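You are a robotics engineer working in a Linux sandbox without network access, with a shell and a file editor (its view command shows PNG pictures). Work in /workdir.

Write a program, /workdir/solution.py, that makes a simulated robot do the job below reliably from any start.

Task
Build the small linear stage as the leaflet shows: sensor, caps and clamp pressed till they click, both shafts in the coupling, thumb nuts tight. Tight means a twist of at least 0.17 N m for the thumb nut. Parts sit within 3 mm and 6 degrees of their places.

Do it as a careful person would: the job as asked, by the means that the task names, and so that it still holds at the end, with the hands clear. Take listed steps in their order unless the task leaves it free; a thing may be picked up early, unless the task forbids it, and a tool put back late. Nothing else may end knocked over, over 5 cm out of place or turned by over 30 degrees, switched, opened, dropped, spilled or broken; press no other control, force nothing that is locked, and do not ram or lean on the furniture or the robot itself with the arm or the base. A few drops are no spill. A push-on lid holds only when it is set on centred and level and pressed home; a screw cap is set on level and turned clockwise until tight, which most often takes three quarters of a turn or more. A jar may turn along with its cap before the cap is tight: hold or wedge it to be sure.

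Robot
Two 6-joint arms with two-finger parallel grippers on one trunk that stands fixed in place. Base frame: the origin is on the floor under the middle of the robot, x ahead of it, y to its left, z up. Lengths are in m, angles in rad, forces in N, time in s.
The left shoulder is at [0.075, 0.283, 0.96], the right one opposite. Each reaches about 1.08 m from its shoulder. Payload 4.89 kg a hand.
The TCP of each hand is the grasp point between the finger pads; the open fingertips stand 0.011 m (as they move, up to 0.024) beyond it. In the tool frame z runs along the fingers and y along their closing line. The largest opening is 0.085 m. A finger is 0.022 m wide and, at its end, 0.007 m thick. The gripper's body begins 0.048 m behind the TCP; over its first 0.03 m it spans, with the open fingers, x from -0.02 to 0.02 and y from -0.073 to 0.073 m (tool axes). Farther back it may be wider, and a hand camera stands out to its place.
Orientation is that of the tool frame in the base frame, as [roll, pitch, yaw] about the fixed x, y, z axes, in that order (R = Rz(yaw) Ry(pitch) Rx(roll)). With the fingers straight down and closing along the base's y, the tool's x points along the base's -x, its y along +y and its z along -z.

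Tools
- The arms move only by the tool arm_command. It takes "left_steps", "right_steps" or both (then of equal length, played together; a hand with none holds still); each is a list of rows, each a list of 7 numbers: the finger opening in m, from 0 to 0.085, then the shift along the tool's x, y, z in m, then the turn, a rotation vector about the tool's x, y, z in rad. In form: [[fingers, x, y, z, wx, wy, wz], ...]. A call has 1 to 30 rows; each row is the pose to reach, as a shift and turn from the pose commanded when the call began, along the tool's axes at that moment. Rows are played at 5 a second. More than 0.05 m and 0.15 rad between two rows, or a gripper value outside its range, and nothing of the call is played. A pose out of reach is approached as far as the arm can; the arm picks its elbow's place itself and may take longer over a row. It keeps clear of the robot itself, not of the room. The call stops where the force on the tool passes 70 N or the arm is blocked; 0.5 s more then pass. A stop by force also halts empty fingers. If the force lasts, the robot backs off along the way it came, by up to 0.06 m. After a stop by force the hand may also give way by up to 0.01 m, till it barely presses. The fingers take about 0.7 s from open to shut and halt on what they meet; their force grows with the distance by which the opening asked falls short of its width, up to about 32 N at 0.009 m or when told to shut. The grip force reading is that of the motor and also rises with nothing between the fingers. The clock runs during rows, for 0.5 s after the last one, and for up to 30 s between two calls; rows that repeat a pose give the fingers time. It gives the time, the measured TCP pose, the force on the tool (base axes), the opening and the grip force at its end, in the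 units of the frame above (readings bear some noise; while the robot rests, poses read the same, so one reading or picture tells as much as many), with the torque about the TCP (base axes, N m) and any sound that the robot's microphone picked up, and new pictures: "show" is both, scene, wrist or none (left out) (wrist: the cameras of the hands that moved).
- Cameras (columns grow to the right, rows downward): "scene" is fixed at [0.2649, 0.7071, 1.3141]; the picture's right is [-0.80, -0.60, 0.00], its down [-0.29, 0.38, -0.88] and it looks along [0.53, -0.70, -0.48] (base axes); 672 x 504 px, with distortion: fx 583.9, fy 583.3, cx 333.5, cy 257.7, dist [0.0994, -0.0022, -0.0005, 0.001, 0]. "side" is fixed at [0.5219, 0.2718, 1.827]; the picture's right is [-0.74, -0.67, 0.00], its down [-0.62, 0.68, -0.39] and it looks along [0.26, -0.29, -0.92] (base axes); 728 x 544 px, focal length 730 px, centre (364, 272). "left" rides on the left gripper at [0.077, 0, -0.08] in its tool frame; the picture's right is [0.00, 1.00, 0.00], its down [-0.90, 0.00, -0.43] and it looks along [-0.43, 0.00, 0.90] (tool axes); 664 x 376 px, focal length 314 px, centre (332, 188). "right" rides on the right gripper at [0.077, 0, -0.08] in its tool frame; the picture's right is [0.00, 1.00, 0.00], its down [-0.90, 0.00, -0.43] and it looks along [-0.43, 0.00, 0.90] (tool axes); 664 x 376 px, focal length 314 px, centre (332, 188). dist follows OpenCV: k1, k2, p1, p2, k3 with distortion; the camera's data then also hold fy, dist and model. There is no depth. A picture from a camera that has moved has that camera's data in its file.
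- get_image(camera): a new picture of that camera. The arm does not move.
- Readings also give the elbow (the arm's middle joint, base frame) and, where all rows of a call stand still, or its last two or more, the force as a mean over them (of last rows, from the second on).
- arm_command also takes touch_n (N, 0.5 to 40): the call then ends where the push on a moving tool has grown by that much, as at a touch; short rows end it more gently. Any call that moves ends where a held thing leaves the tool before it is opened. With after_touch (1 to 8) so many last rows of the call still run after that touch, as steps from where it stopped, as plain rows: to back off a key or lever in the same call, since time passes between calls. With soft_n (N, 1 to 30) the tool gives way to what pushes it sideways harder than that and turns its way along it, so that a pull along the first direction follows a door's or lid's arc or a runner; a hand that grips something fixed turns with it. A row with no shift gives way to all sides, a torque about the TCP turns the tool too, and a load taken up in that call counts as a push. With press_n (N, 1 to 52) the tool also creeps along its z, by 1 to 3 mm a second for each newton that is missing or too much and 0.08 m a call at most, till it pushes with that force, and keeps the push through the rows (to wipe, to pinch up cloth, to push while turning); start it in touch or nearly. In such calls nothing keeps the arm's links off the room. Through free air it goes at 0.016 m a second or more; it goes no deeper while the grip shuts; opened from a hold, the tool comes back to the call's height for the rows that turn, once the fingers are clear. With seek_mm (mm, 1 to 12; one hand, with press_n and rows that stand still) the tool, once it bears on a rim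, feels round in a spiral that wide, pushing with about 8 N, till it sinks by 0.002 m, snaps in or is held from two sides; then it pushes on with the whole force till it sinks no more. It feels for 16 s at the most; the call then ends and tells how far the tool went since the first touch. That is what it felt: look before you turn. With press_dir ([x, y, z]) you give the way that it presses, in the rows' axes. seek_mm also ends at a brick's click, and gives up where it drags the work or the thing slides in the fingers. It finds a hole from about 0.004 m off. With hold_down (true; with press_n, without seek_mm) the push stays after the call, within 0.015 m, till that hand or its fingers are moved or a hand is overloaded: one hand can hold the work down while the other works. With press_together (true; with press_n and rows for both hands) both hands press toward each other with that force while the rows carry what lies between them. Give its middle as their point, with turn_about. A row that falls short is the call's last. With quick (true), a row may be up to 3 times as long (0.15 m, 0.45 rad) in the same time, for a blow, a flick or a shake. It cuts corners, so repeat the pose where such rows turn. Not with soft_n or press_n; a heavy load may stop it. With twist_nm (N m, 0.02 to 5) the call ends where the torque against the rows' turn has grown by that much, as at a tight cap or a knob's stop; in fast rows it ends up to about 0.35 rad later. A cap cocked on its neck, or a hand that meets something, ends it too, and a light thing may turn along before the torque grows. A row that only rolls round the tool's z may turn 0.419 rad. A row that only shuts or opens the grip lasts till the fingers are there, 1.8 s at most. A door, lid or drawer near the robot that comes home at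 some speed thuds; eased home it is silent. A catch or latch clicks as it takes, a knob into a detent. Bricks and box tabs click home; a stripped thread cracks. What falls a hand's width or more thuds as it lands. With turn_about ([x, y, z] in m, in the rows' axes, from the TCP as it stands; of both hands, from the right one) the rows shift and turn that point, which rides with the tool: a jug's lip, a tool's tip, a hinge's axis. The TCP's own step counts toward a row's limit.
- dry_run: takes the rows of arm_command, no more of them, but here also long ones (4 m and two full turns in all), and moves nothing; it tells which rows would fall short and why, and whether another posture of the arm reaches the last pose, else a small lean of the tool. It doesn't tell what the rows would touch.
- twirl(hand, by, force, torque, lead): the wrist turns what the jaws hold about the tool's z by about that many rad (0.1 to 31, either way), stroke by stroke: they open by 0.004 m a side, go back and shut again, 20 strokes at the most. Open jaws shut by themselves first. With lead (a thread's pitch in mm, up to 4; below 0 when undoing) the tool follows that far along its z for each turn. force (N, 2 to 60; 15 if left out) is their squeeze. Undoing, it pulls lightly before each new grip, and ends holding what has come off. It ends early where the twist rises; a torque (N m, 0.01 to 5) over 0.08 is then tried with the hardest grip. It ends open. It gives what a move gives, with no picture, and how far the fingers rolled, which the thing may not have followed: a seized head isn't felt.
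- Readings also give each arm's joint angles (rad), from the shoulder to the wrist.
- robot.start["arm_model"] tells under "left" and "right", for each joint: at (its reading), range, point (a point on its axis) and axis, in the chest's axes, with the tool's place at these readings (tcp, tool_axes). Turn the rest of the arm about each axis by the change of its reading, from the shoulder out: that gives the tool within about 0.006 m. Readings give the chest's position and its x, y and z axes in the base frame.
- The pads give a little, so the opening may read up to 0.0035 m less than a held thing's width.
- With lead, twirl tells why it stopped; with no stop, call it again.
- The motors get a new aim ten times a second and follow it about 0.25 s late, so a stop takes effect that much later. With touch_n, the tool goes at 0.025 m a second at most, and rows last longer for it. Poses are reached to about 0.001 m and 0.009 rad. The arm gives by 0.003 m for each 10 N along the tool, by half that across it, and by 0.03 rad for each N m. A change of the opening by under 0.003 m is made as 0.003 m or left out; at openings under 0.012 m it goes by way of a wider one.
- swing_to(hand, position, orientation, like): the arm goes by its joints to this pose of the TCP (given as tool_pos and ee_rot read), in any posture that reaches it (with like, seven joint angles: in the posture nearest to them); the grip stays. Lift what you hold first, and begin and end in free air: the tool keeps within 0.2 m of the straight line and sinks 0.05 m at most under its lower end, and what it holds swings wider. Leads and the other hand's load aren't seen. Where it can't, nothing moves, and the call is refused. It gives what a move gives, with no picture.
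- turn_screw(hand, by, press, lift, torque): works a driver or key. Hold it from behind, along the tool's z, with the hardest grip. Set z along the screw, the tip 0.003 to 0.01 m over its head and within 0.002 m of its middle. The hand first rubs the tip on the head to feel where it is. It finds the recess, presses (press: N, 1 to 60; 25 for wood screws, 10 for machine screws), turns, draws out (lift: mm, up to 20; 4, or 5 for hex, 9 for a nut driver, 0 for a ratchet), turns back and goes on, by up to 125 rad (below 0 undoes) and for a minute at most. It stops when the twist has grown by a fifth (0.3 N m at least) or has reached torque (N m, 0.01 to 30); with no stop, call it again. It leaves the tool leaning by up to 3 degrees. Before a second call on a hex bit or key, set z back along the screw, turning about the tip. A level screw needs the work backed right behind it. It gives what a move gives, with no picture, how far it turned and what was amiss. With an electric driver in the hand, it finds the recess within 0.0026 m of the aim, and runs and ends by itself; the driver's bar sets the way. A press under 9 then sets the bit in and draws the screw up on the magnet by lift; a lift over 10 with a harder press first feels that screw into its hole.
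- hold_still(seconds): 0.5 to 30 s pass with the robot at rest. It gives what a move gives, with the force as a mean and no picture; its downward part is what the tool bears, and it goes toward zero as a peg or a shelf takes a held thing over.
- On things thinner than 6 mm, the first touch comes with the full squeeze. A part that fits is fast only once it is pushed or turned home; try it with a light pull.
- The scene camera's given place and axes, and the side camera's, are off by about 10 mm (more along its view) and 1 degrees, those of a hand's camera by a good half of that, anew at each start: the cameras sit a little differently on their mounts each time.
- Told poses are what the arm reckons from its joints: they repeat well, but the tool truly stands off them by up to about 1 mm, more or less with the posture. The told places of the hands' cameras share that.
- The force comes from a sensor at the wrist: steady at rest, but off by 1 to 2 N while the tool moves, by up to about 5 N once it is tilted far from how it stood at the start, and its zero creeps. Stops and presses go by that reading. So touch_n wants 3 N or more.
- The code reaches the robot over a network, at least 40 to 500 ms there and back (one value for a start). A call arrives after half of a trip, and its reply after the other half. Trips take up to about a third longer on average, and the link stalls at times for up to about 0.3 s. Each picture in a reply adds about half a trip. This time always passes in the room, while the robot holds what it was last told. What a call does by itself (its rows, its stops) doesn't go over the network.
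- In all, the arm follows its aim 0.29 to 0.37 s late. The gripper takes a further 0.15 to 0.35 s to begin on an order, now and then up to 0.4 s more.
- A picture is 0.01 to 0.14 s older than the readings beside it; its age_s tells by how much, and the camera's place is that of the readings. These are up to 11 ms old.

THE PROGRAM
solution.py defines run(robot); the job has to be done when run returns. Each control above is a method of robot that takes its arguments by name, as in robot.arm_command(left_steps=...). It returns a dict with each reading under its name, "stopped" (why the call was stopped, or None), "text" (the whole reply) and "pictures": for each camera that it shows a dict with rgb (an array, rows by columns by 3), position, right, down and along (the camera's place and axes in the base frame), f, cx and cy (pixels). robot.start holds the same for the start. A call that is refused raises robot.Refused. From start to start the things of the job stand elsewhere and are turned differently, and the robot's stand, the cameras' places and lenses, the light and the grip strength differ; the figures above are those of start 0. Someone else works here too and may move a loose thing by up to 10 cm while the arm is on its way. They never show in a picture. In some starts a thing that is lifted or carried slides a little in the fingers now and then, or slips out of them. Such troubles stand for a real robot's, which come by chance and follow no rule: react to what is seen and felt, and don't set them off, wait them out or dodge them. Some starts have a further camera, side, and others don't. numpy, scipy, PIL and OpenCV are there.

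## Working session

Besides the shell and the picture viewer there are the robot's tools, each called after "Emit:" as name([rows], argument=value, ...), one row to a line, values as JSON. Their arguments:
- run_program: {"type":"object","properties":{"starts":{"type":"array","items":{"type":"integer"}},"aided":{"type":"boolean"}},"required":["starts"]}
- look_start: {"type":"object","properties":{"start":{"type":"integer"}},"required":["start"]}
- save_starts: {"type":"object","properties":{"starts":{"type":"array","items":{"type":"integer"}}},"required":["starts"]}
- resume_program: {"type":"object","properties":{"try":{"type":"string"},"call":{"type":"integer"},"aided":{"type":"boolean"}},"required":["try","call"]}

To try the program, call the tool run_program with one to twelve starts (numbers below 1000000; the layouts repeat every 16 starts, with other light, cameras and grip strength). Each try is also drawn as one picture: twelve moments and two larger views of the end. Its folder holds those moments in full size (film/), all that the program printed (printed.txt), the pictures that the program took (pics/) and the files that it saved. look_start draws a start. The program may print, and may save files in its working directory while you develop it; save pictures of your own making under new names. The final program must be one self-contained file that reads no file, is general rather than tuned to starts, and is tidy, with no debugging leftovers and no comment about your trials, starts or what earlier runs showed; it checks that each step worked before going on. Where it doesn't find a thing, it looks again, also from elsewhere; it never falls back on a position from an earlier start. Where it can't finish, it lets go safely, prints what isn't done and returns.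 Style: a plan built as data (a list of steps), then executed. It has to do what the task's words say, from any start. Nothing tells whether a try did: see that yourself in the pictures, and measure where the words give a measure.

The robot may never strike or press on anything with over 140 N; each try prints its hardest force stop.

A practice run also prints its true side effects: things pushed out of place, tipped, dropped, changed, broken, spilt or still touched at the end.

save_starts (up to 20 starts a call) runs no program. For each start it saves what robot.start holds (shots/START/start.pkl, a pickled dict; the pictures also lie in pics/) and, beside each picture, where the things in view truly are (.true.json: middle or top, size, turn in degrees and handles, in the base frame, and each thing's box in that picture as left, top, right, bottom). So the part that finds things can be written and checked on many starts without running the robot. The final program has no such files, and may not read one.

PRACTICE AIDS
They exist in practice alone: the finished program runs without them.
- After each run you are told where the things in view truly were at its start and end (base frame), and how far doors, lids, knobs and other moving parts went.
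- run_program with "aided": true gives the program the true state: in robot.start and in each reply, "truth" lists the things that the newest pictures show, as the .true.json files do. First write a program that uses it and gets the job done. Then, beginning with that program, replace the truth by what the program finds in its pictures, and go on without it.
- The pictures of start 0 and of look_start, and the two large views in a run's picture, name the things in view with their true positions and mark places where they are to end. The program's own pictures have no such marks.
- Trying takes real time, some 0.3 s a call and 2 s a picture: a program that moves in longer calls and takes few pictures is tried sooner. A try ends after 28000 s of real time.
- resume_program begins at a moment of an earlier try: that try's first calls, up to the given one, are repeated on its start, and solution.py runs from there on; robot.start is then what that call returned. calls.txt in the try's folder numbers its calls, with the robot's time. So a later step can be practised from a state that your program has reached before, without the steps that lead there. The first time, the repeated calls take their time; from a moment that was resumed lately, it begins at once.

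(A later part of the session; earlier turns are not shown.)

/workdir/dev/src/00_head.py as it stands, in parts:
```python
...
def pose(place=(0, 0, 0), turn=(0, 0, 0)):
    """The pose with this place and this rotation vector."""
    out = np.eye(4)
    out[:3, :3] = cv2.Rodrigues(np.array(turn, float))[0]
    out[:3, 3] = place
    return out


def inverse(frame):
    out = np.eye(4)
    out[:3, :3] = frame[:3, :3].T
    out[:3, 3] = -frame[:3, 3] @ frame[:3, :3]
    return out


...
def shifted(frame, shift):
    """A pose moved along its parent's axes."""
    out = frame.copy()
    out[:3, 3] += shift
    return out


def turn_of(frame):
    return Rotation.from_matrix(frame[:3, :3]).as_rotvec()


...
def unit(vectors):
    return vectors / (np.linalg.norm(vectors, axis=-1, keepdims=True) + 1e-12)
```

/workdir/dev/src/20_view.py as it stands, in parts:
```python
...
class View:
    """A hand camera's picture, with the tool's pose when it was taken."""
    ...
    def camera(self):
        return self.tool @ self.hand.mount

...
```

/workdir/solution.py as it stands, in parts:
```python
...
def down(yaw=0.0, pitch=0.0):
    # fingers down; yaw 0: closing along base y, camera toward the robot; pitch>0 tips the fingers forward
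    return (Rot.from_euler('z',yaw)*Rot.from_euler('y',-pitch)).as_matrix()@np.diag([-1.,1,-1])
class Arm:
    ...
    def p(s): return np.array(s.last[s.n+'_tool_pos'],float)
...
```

View /workdir/dev/m1.png

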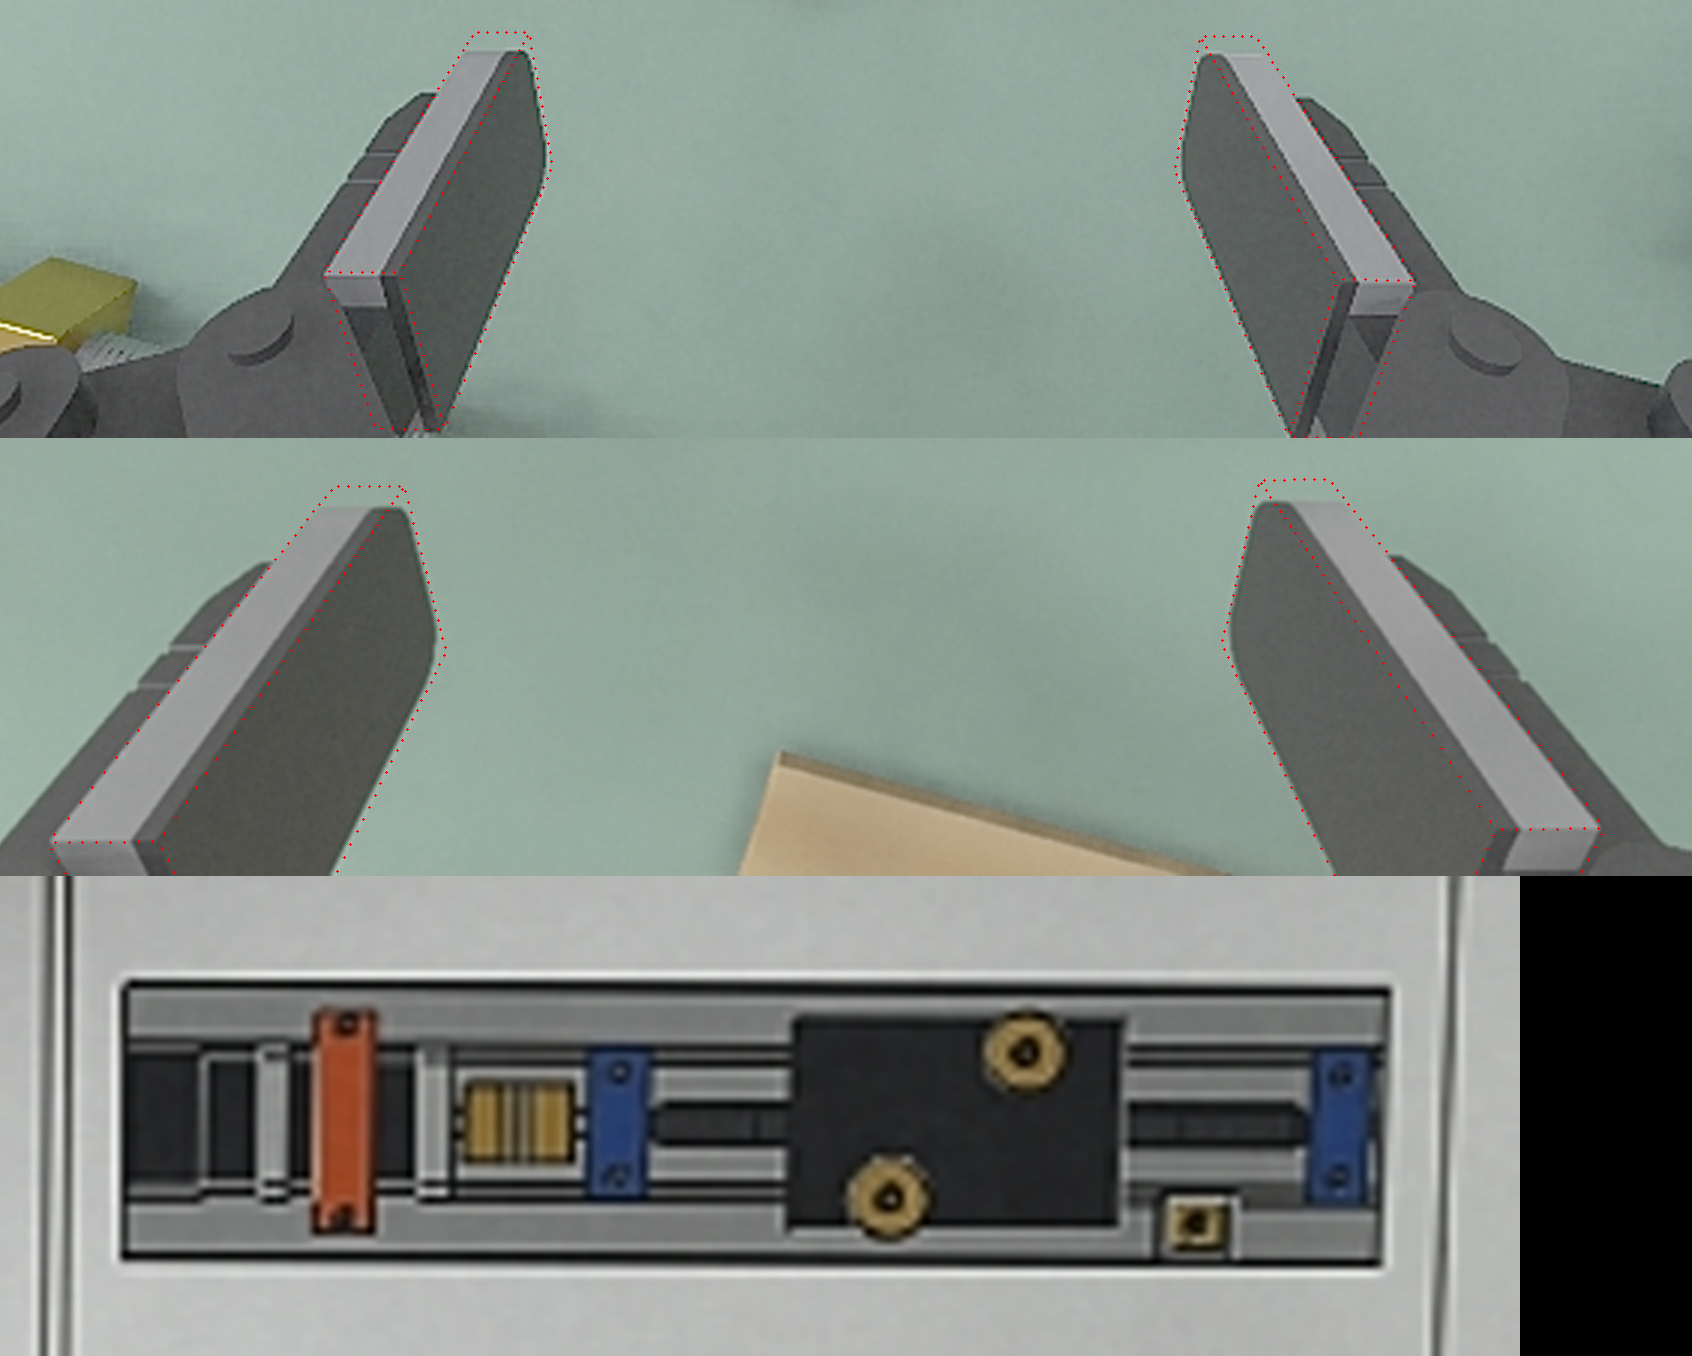

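```bash
cd /workdir
python3 - <<'E'
import pickle,numpy as np
sh=pickle.load(open('runs/003_start12/shots.pkl','rb'))
for i in (1,2,3,4,5,8,10,12,14,20,44,48,52): print(i,sh[i]['q'])
E
cat > dev/src/30_arm.py <<'E'
# ---------------------------------------------------------------- arms

OPEN = 0.085
DOWN = pose(turn=np.pi * Y)
CAMERA_LEAN = np.arcsin(0.431)


def tip(opening):
    """How far the fingertips stand beyond the TCP at this opening."""
    return np.sqrt(0.0566 ** 2 - (opening / 2 - 0.0064) ** 2) - 0.0326


def downward(place, yaw=0.0, lean=(0.0, 0.0, 0.0)):
    """A tool pose with the fingers down. At yaw 0 the camera looks away from the robot."""
    return pose(place, yaw * Z) @ pose(turn=lean) @ DOWN


class Arm:
    """An arm's geometry, in the posture that it has at the start."""

    def __init__(self, model, chest):
        points, axes = np.array(model["point"]) + chest, np.array(model["axis"])
        tcp, across = np.array(model["tcp"]) + chest, axes[1]
        self.base = points[0]
        self.upper, self.fore = (np.linalg.norm(np.cross(points[a] - points[b], across)) for a, b in ((3, 1), (4, 3)))
        self.hand = np.linalg.norm(np.cross(tcp - points[5], axes[5]))
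        wrist = points[5] + axes[5] * (axes[5] @ (tcp - points[5]))
        self.wrist = np.linalg.norm(np.cross(wrist - points[4], across))
        self.aside = (wrist - self.base) @ across

    def posture(self, tool):
        """The arm's heading, its spare reach, the roll of its last joint, and the three wrist joints' places."""
        third = tool[:3, 3] - self.hand * tool[:3, 2]
        x, y, _ = third - self.base
        heading = np.arctan2(y, x) - np.arcsin(np.clip(self.aside / np.hypot(x, y), -1, 1))
        across = np.array([-np.sin(heading), np.cos(heading), 0])
        ahead = unit(np.cross(tool[:3, 2], across))
        second = third - self.wrist * ahead
        first = second - self.aside * across
        spare = self.upper + self.fore - np.linalg.norm(first - self.base)
        roll = np.arctan2(-tool[:3, 1] @ ahead, -tool[:3, 0] @ ahead)
        return heading, spare, roll, np.array([first, second, third])

    def reaches(self, tool, spare=0.012):
        _, left, roll, _ = self.posture(tool)
        return left > spare and abs(roll) < 160 * DEG

    def split(self, tool):
        """A tool pose as the arguments of downward(), with the yaw counted the way that the wrist can turn."""
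        heading = self.posture(tool)[0]
        *_, z, w = Rotation.from_matrix((tool @ inverse(DOWN))[:3, :3]).as_quat()
        yaw = heading + (2 * np.arctan2(z, w) - heading + np.pi) % (2 * np.pi) - np.pi
        return np.r_[tool[:3, 3], yaw, turn_of(pose(turn=-yaw * Z) @ tool @ inverse(DOWN))]


class Hand:
    """One arm's motions, readings and camera."""

    def __init__(self, robot, name):
        self.robot, self.name = robot, name
        self.arm = Arm(robot.start["arm_model"][name], np.array(robot.start["chest position"]))
        self.home = downward((0.55, 1.25 * self.arm.base[1], TABLE_Z + 0.3))
        self.told_mount = pose((0.077, 0, -0.08), -CAMERA_LEAN * Y) @ pose(turn=90 * DEG * Z)
        self.mount = self.told_mount.copy()
        self.offset = np.zeros(3)
        self.grip = OPEN
        self.note(robot.start)

    def note(self, reply):
        """Takes the readings from a reply."""
        self.reply = reply
        self.tool = pose(reply[f"{self.name}_tool_pos"] + self.offset,
                         Rotation.from_euler("xyz", reply[f"{self.name}_ee_rot"]).as_rotvec())
        self.force = np.array(reply[f"{self.name}_wrist_force"])
        self.opening = reply[f"{self.name}_grip_width"]
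        return reply

    def look(self):
        picture = self.robot.get_image(camera=self.name)["pictures"][self.name]
        axes = Rotation.from_matrix(np.c_[picture["right"], picture["down"], picture["along"]])
        tool = pose(picture["position"], axes.as_rotvec()) @ inverse(self.told_mount)
        self.offset = self.offset + tool[:3, 3] - self.tool[:3, 3]
        self.tool = tool
        return View(self, picture, tool, self.opening)

    def play(self, poses, **options):
        """Plays tool poses as the rows of one call."""
        steps = [inverse(self.tool) @ goal for goal in poses]
        rows = [[float(value) for value in (self.grip, *step[:3, 3], *turn_of(step))] for step in steps]
        return self.note(self.robot.arm_command(**{f"{self.name}_steps": rows}, **options))

    def route(self, goals, step):
        """The poses, a row apart, on the straight legs through these goals."""
        poses, start = [], self.arm.split(self.tool)
        for goal in goals:
            change = self.arm.split(goal) - start
            count = int(max(np.linalg.norm(change[:3]) / step, (abs(change[3]) + np.linalg.norm(change[4:])) / 0.14)) + 1
            for share in np.arange(1, count + 1) / count:
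                row = start + share * change
                poses.append(downward(row[:3], row[3], row[4:]))
            start = start + change
        return poses

    def move(self, *goals, step=0.04, **options):
        """Moves through the goals. Returns why the motion was stopped, or None."""
        poses = self.route(goals, step)
        for first in range(0, len(poses), 20):
            if self.play(poses[first:first + 20], **options)["stopped"]:
                break
        return self.reply["stopped"]

    def set_grip(self, opening):
        self.grip = min(opening, OPEN)
        self.play([self.tool])


E
cat > dev/collect.py <<'E'
import pickle
def run(robot):
    H={n:Hand(robot,n) for n in('left','right')}
    T={}; shots=[]
    def upd(o):
        for t in o.get('truth') or []:
            k=[k for k in T if k[0]==t['name'] and (t['name'] not in('bearing cap','thumb nut') or np.linalg.norm(np.subtract(T[k]['centre'],t['centre']))<0.03)]
            T[k[0] if k else (t['name'],len(T))]=t
    upd(robot.start)
    gi=robot.get_image
    class W:
        def get_image(s,camera):
            s.o=gi(camera=camera); upd(s.o); return s.o
        arm_command=staticmethod(robot.arm_command)
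    w=W()
    for h in H.values(): h.robot=w
    def snap(h,tag):
        v=h.look(); p=dict(w.o['pictures'][h.name]); p['rgb']=cv2.imencode('.png',p['rgb'])[1]
        shots.append(dict(tag=tag,hand=h.name,pic=p,tool=v.tool,opening=h.opening,truth=w.o['truth'],read=(h.reply[h.name+'_tool_pos'],h.reply[h.name+'_ee_rot'])))
    def vantage(h,c,dist,yaw,lean0=0):
        for lean in np.arange(lean0,45,4)*DEG:
            t=downward((0,0,0),yaw,-lean*Y); cam=t@h.mount
            t=shifted(t,np.array(c)-cam[:3,3]-dist*cam[:3,2])
            if h.arm.reaches(t): return t
    for n,h in H.items(): h.move(h.home)
    SURV={'right':[(.70,-.55,0),(.86,-.50,12),(.80,-.17,12),(.68,-.15,0)],'left':[(.68,.33,0),(.84,.40,12),(.80,.10,12)]}
    for n in('right','left'):
        h=H[n]
        for x,y,l in SURV[n]:
            g=downward((x,y,1.06),0,-l*DEG*Y); h.move(g); print(n,'gap',np.round(gap(g,h.tool),4),round(h.arm.posture(g)[1],3)); snap(h,'survey')
        b=[t for t in T.values() if t['name']=='stage bed'][0]
        sg=1 if n=='left' else -1
        for yaw in(-50,50):
            t=vantage(h,np.add(b['centre'],[0,sg*0.04,0]),0.25,(yaw-sg*15)*DEG)
            if t is not None: h.move(t); snap(h,'bed')
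        for k in sorted(T,key=lambda k:T[k]['centre'][1]):
            t=T[k]; c=np.array(t['centre'])
            if t['name'] in('stage bed','leaflet','parts rest') or (c[1]>0)!=(n=='left'): continue
            d=c-h.arm.base
            g=vantage(h,c,0.21,np.arctan2(d[1],d[0]))
            if g is None: print('no view',t); continue
            g[2,3]=max(g[2,3],0.85)
            h.move(g); print(t['name'],np.round(gap(g,h.tool),4),round(h.arm.posture(g)[1],3),h.reply['stopped']); snap(h,t['name'])
        h.move(h.home)
    pickle.dump(dict(shots=shots,T=T),open('shots.pkl','wb'))
E
cat dev/src/{00,10,20,30}*.py dev/collect.py > solution.py; python3 -c "
import pickle
exec(open('solution.py').read())
class R: start=pickle.load(open('shots/0/start.pkl','rb'))
for n in ('left','right'):
    h=Hand(R,n); print(vars(h.arm)); print(h.arm.posture(h.tool), h.arm.split(h.tool)); print(h.tool@h.mount)
"
```

```text
1 [0.264, 1.274, 0.0, 0.049, 1.831, 1.703, 0.23]
2 [0.267, 1.293, 0.0, 0.019, 1.822, 1.703, 0.234]
3 [0.288, 1.295, 0.0, 0.098, 1.918, 1.716, 0.248]
4 [0.281, 1.309, 0.0, 0.068, 1.902, 1.712, 0.243]
5 [0.175, 1.393, 0.0, 0.019, 1.957, 1.662, 0.148]
8 [-0.005, 1.314, 0.0, 0.082, 1.105, 1.578, -0.002]
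10 [0.094, 1.307, 0.0, 0.103, 1.171, 1.548, 0.087]
12 [0.197, 1.326, 0.0, 0.079, 1.243, 1.536, 0.201]
14 [0.279, 1.325, 0.0, 0.096, 1.337, 1.543, 0.274]
20 [-0.143, 1.333, 0.0, 0.068, 1.127, 1.607, -0.138]
44 [0.171, 1.375, 0.0, 0.066, 1.199, 1.531, 0.164]
48 [0.103, 1.349, 0.0, 0.058, 1.243, 1.553, 0.101]
52 [-0.023, 1.36, 0.0, 0.026, 1.213, 1.574, -0.021]
{'base': array([0.0601, 0.4199, 0.9601]), 'upper': np.float64(0.42498268087768626), 'fore': np.float64(0.392025484632661), 'hand': np.float64(0.2420185036681807), 'wrist': np.float64(0.10005400472431812), 'aside': np.float64(-0.13399333)}
(np.float64(0.10910538403636388), np.float64(0.19866901946148663), np.float64(-0.11069805690842435), array([[0.60655029, 0.47975838, 1.24321191],
       [0.6211407 , 0.34656178, 1.24321191],
       [0.72059977, 0.35745657, 1.24321846]])) [ 7.20600000e-01  3.57600000e-01  1.00120000e+00 -1.59265359e-03
  5.92653590e-04  2.56218787e-16 -1.22743091e-16]
[[ 1.59265264e-03  9.02350376e-01  4.31000305e-01  6.43600022e-01]
 [ 9.99998556e-01 -1.69256679e-03 -1.51652008e-04  3.57675222e-01]
 [ 5.92653555e-04  4.30999924e-01 -9.02351768e-01  1.08119999e+00]
 [ 0.00000000e+00  0.00000000e+00  0.00000000e+00  1.00000000e+00]]
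{'base': array([ 0.0601, -0.4201,  0.9601]), 'upper': np.float64(0.42496860784542845), 'fore': np.float64(0.39199056088554557), 'hand': np.float64(0.24209869400021553), 'wrist': np.float64(0.09997759755032036), 'aside': np.float64(0.13397631)}
(np.float64(0.12573011919048305), np.float64(0.28664337117904803), np.float64(-0.12513721551336082), array([[ 0.48372817, -0.36655473,  1.27459472],
       [ 0.46692766, -0.23363598,  1.27459472],
       [ 0.56611586, -0.2210989 ,  1.27479819]])) [ 5.66600000e-01 -2.21000000e-01  1.03270000e+00  5.93060936e-04
  4.07345867e-04 -2.00000006e-03 -3.00743439e-16]
[[-5.93468198e-04  9.01488069e-01  4.32803547e-01  4.89440187e-01]
 [ 9.99999741e-01  3.58703874e-04  6.24072478e-04 -2.21078317e-01]
 [ 4.07345584e-04  4.32803805e-01 -9.01488048e-01  1.11254583e+00]
 [ 0.00000000e+00  0.00000000e+00  0.00000000e+00  1.00000000e+00]]
```

Emit:
run_program(starts=[16,17,18,19], aided=true)

```text
start 16: the program ran to its end; ended at 64 s after 48 calls; force stops 0; side effects: none; picture: runs/004_start16/film.png
truly, at the start (base frame, m): stage bed middle [0.881, -0.032, 0.778], turned -92.0 degrees; small carriage middle [0.889, -0.509, 0.767], turned 44.0 degrees; lead screw middle [0.781, 0.061, 0.751], turned 82.0 degrees; shaft coupling middle [0.97, 0.284, 0.757], turned -145.0 degrees; stepper motor middle [0.686, -0.052, 0.761], turned -79.0 degrees; stage plate middle [0.909, 0.36, 0.761], turned -63.0 degrees; limit sensor middle [0.686, -0.186, 0.755], turned -38.0 degrees; bearing cap middle [0.773, -0.226, 0.748], turned 75.0 degrees; bearing cap middle [1.015, -0.392, 0.748], turned 55.0 degrees; motor clamp middle [0.707, 0.045, 0.748], turned 10.0 degrees; thumb nut middle [0.839, -0.4, 0.749],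 turned 75.0 degrees; thumb nut middle [0.721, -0.432, 0.749], turned 19.0 degrees; parts rest middle [0.929, 0.32, 0.748], turned -63.0 degrees
truly, at the end (base frame, m): stage bed middle [0.881, -0.032, 0.778], turned -92.0 degrees; small carriage middle [0.889, -0.509, 0.767], turned 44.0 degrees; lead screw middle [0.781, 0.061, 0.751], turned 82.0 degrees; shaft coupling middle [0.97, 0.284, 0.757], turned -145.0 degrees; stepper motor middle [0.686, -0.052, 0.761], turned -79.0 degrees; stage plate middle [0.909, 0.36, 0.761], turned -63.0 degrees; limit sensor middle [0.686, -0.186, 0.755], turned -38.0 degrees; bearing cap middle [0.773, -0.226, 0.748], turned 75.0 degrees; bearing cap middle [1.015, -0.392, 0.748], turned 55.0 degrees; motor clamp middle [0.707, 0.045, 0.748], turned 10.0 degrees; thumb nut middle [0.839, -0.4, 0.749], turned 75.0 degrees; thumb nut middle [0.721, -0.432, 0.749], turned 19.0 degrees
right gap [0.0014 0.0022] 0.179
right gap [0.001  0.0086] 0.099
right gap [0.0009 0.0022] 0.118
right gap [0.001  0.0055] 0.159
small carriage [0.0012 0.0085] 0.09 None
thumb nut [0.0007 0.0042] 0.265 None
thumb nut [0.0015 0.0083] 0.148 None
bearing cap [0.002  0.0049] 0.024 None
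bearing cap [0.0025 0.0065] 0.188 None
limit sensor [0.0004 0.0041] 0.257 None
stepper motor [0.0008 0.0042] 0.198 None
left gap [0.0022 0.0096] 0.201
left gap [0.0018 0.0008] 0.121
left gap [0.0013 0.0088] 0.094
motor clamp [0.0009 0.0092] 0.179 None
lead screw [0.0013 0.0063] 0.122 None
shaft coupling [0.0019 0.0073] 0.032 None
stage plate [0.0005 0.0018] 0.074 None

start 17: the program ran to its end; ended at 66 s after 48 calls; force stops 0; side effects: none; picture: runs/004_start17/film.png
truly, at the start (base frame, m): stage bed middle [0.817, 0.039, 0.778], turned -79.0 degrees; small carriage middle [0.747, -0.19, 0.767], turned 23.0 degrees; lead screw middle [0.674, 0.23, 0.751], turned -86.0 degrees; shaft coupling middle [0.938, 0.306, 0.757], turned -155.0 degrees; stepper motor middle [0.767, 0.318, 0.761], turned -102.0 degrees; stage plate middle [0.891, 0.39, 0.761], turned -73.0 degrees; limit sensor middle [0.888, -0.362, 0.755], turned -163.0 degrees; bearing cap middle [0.952, -0.191, 0.748], turned 31.0 degrees; bearing cap middle [0.801, -0.352, 0.748], turned 125.0 degrees; motor clamp middle [0.957, 0.028, 0.748], turned -69.0 degrees; thumb nut middle [0.757, -0.296, 0.749], turned 139.0 degrees; thumb nut middle [0.698, -0.071, 0.749], turned 116.0 degrees
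truly, at the end (base frame, m): stage bed middle [0.817, 0.039, 0.778], turned -79.0 degrees; small carriage middle [0.747, -0.19, 0.767], turned 23.0 degrees; lead screw middle [0.674, 0.23, 0.751], turned -86.0 degrees; shaft coupling middle [0.938, 0.306, 0.757], turned -155.0 degrees; stepper motor middle [0.767, 0.318, 0.761], turned -102.0 degrees; stage plate middle [0.891, 0.39, 0.761], turned -73.0 degrees; limit sensor middle [0.888, -0.362, 0.755], turned -163.0 degrees; bearing cap middle [0.952, -0.191, 0.748], turned 31.0 degrees; bearing cap middle [0.801, -0.352, 0.748], turned 125.0 degrees; motor clamp middle [0.957, 0.028, 0.748], turned -69.0 degrees; thumb nut middle [0.757, -0.296, 0.749], turned 139.0 degrees; thumb nut middle [0.698, -0.071, 0.749], turned 116.0 degrees
right gap [0.0013 0.0041] 0.178
right gap [0.0003 0.0063] 0.099
right gap [0.0016 0.0042] 0.118
right gap [0.0006 0.0071] 0.158
limit sensor [0.0007 0.0042] 0.096 None
bearing cap [0.0007 0.0051] 0.183 None
thumb nut [0.0005 0.0065] 0.219 None
bearing cap [0.0003 0.0088] 0.033 None
small carriage [0.0007 0.0062] 0.198 None
thumb nut [0.0008 0.0029] 0.2 None
left gap [0.0007 0.0026] 0.201
left gap [0.0004 0.0057] 0.121
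left gap [0.0002 0.0043] 0.094
motor clamp [0.0007 0.0036] 0.025 None
lead screw [0.0008 0.003 ] 0.283 None
shaft coupling [0.0009 0.0072] 0.041 None
stepper motor [0.0015 0.0092] 0.21 None
stage plate [0.0007 0.0088] 0.094 None

start 18: the program ran to its end; ended at 59 s after 48 calls; force stops 0; side effects: none; picture: runs/004_start18/film.png
truly, at the start (base frame, m): stage bed middle [0.834, -0.014, 0.778], turned -88.0 degrees; small carriage middle [0.698, -0.275, 0.767], turned 10.0 degrees; lead screw middle [0.734, -0.017, 0.751], turned -85.0 degrees; shaft coupling middle [0.854, 0.285, 0.757], turned -162.0 degrees; stepper motor middle [0.669, -0.041, 0.761], turned 92.0 degrees; stage plate middle [0.818, 0.375, 0.761], turned -80.0 degrees; limit sensor middle [0.868, -0.261, 0.755], turned -84.0 degrees; bearing cap middle [0.988, -0.373, 0.748], turned 154.0 degrees; bearing cap middle [0.653, -0.142, 0.748], turned -151.0 degrees; motor clamp middle [0.65, 0.116, 0.748], turned -14.0 degrees; thumb nut middle [1.082, -0.312, 0.749], turned 148.0 degrees; thumb nut middle [0.731, -0.182, 0.749], turned -63.0 degrees; parts rest middle [0.826, 0.331, 0.748], turned -80.0 degrees
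truly, at the end (base frame, m): stage bed middle [0.834, -0.014, 0.778], turned -88.0 degrees; small carriage middle [0.698, -0.275, 0.767], turned 10.0 degrees; lead screw middle [0.734, -0.017, 0.751], turned -85.0 degrees; shaft coupling middle [0.854, 0.285, 0.757], turned -162.0 degrees; stepper motor middle [0.669, -0.041, 0.761], turned 92.0 degrees; stage plate middle [0.818, 0.375, 0.761], turned -80.0 degrees; limit sensor middle [0.868, -0.261, 0.755], turned -84.0 degrees; bearing cap middle [0.988, -0.373, 0.748], turned 154.0 degrees; bearing cap middle [0.653, -0.142, 0.748], turned -151.0 degrees; motor clamp middle [0.65, 0.116, 0.748], turned -14.0 degrees; thumb nut middle [1.082, -0.312, 0.749], turned 148.0 degrees; thumb nut middle [0.731, -0.182, 0.749], turned -63.0 degrees; parts rest middle [0.826, 0.331, 0.748], turned -80.0 degrees
right gap [0.0011 0.0031] 0.179
right gap [0.0002 0.0039] 0.099
right gap [0.0012 0.0039] 0.118
right gap [0.0011 0.0038] 0.158
bearing cap [0.001  0.0062] 0.025 None
thumb nut [0.0008 0.0066] 0.022 None
small carriage [0.0019 0.0051] 0.267 None
limit sensor [0.0009 0.0015] 0.103 None
thumb nut [0.0003 0.0113] 0.215 None
bearing cap [0.0008 0.0029] 0.272 None
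stepper motor [0.0008 0.0037] 0.207 None
lead screw [0.0007 0.0041] 0.142 None
left gap [0.0014 0.0091] 0.201
left gap [0.001  0.0055] 0.121
left gap [0.0017 0.0092] 0.094
motor clamp [0.0012 0.0095] 0.263 None
shaft coupling [0.0009 0.0074] 0.121 None
stage plate [0.0008 0.0093] 0.165 None

start 19: the program ran to its end; ended at 57 s after 48 calls; force stops 0; side effects: none; picture: runs/004_start19/film.png
truly, at the start (base frame, m): stage bed middle [0.817, 0.014, 0.778], turned -89.0 degrees; small carriage middle [0.665, -0.047, 0.767], turned -151.0 degrees; lead screw middle [0.672, 0.118, 0.751], turned 121.0 degrees; shaft coupling middle [0.954, 0.308, 0.757], turned -151.0 degrees; stepper motor middle [0.722, 0.295, 0.761], turned -154.0 degrees; stage plate middle [0.902, 0.39, 0.761], turned -69.0 degrees; limit sensor middle [0.755, -0.281, 0.755], turned 130.0 degrees; bearing cap middle [0.671, -0.17, 0.748], turned 97.0 degrees; bearing cap middle [0.799, -0.317, 0.748], turned 85.0 degrees; motor clamp middle [0.918, -0.098, 0.748], turned 145.0 degrees; thumb nut middle [0.86, -0.356, 0.749], turned -44.0 degrees; thumb nut middle [0.796, -0.241, 0.749], turned 176.0 degrees; parts rest middle [0.917, 0.347, 0.748], turned -69.0 degrees
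truly, at the end (base frame, m): stage bed middle [0.817, 0.014, 0.778], turned -89.0 degrees; small carriage middle [0.665, -0.047, 0.767], turned -151.0 degrees; lead screw middle [0.672, 0.118, 0.751], turned 121.0 degrees; shaft coupling middle [0.954, 0.308, 0.757], turned -151.0 degrees; stepper motor middle [0.722, 0.295, 0.761], turned -154.0 degrees; stage plate middle [0.902, 0.39, 0.761], turned -69.0 degrees; limit sensor middle [0.755, -0.281, 0.755], turned 130.0 degrees; bearing cap middle [0.671, -0.17, 0.748], turned 97.0 degrees; bearing cap middle [0.799, -0.317, 0.748], turned 85.0 degrees; motor clamp middle [0.918, -0.098, 0.748], turned 145.0 degrees; thumb nut middle [0.86, -0.356, 0.749], turned -44.0 degrees; thumb nut middle [0.796, -0.241, 0.749], turned 176.0 degrees
right gap [0.0012 0.0038] 0.179
right gap [0.0007 0.0041] 0.099
right gap [0.0016 0.0022] 0.118
right gap [0.001  0.0062] 0.158
thumb nut [0.0015 0.009 ] 0.125 None
bearing cap [0.0005 0.0037] 0.181 None
limit sensor [0.0013 0.0072] 0.217 None
thumb nut [0.0006 0.0079] 0.17 None
bearing cap [0.0007 0.0075] 0.266 None
motor clamp [0.0008 0.0042] 0.038 None
small carriage [0.0019 0.006 ] 0.212 None
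left gap [0.001 0.003] 0.201
left gap [0.001 0.005] 0.121
left gap [0.0005 0.0037] 0.093
lead screw [0.0003 0.0058] 0.244 None
stepper motor [0.001  0.0074] 0.25 None
shaft coupling [0.0018 0.0086] 0.026 None
stage plate [0.0007 0.0078] 0.083 None
```

```bash
cd /workdir; cat > dev/quiet.py <<'E'
import builtins as _b
_log=open('log.txt','w')
def print(*a,**k): _b.print(*a,**k,file=_log,flush=True)
np.set_printoptions(suppress=True,linewidth=200,precision=2)
E
cat dev/src/{00,10,20,30}*.py dev/quiet.py dev/collect.py > solution.py
```

```text
(no output)
```

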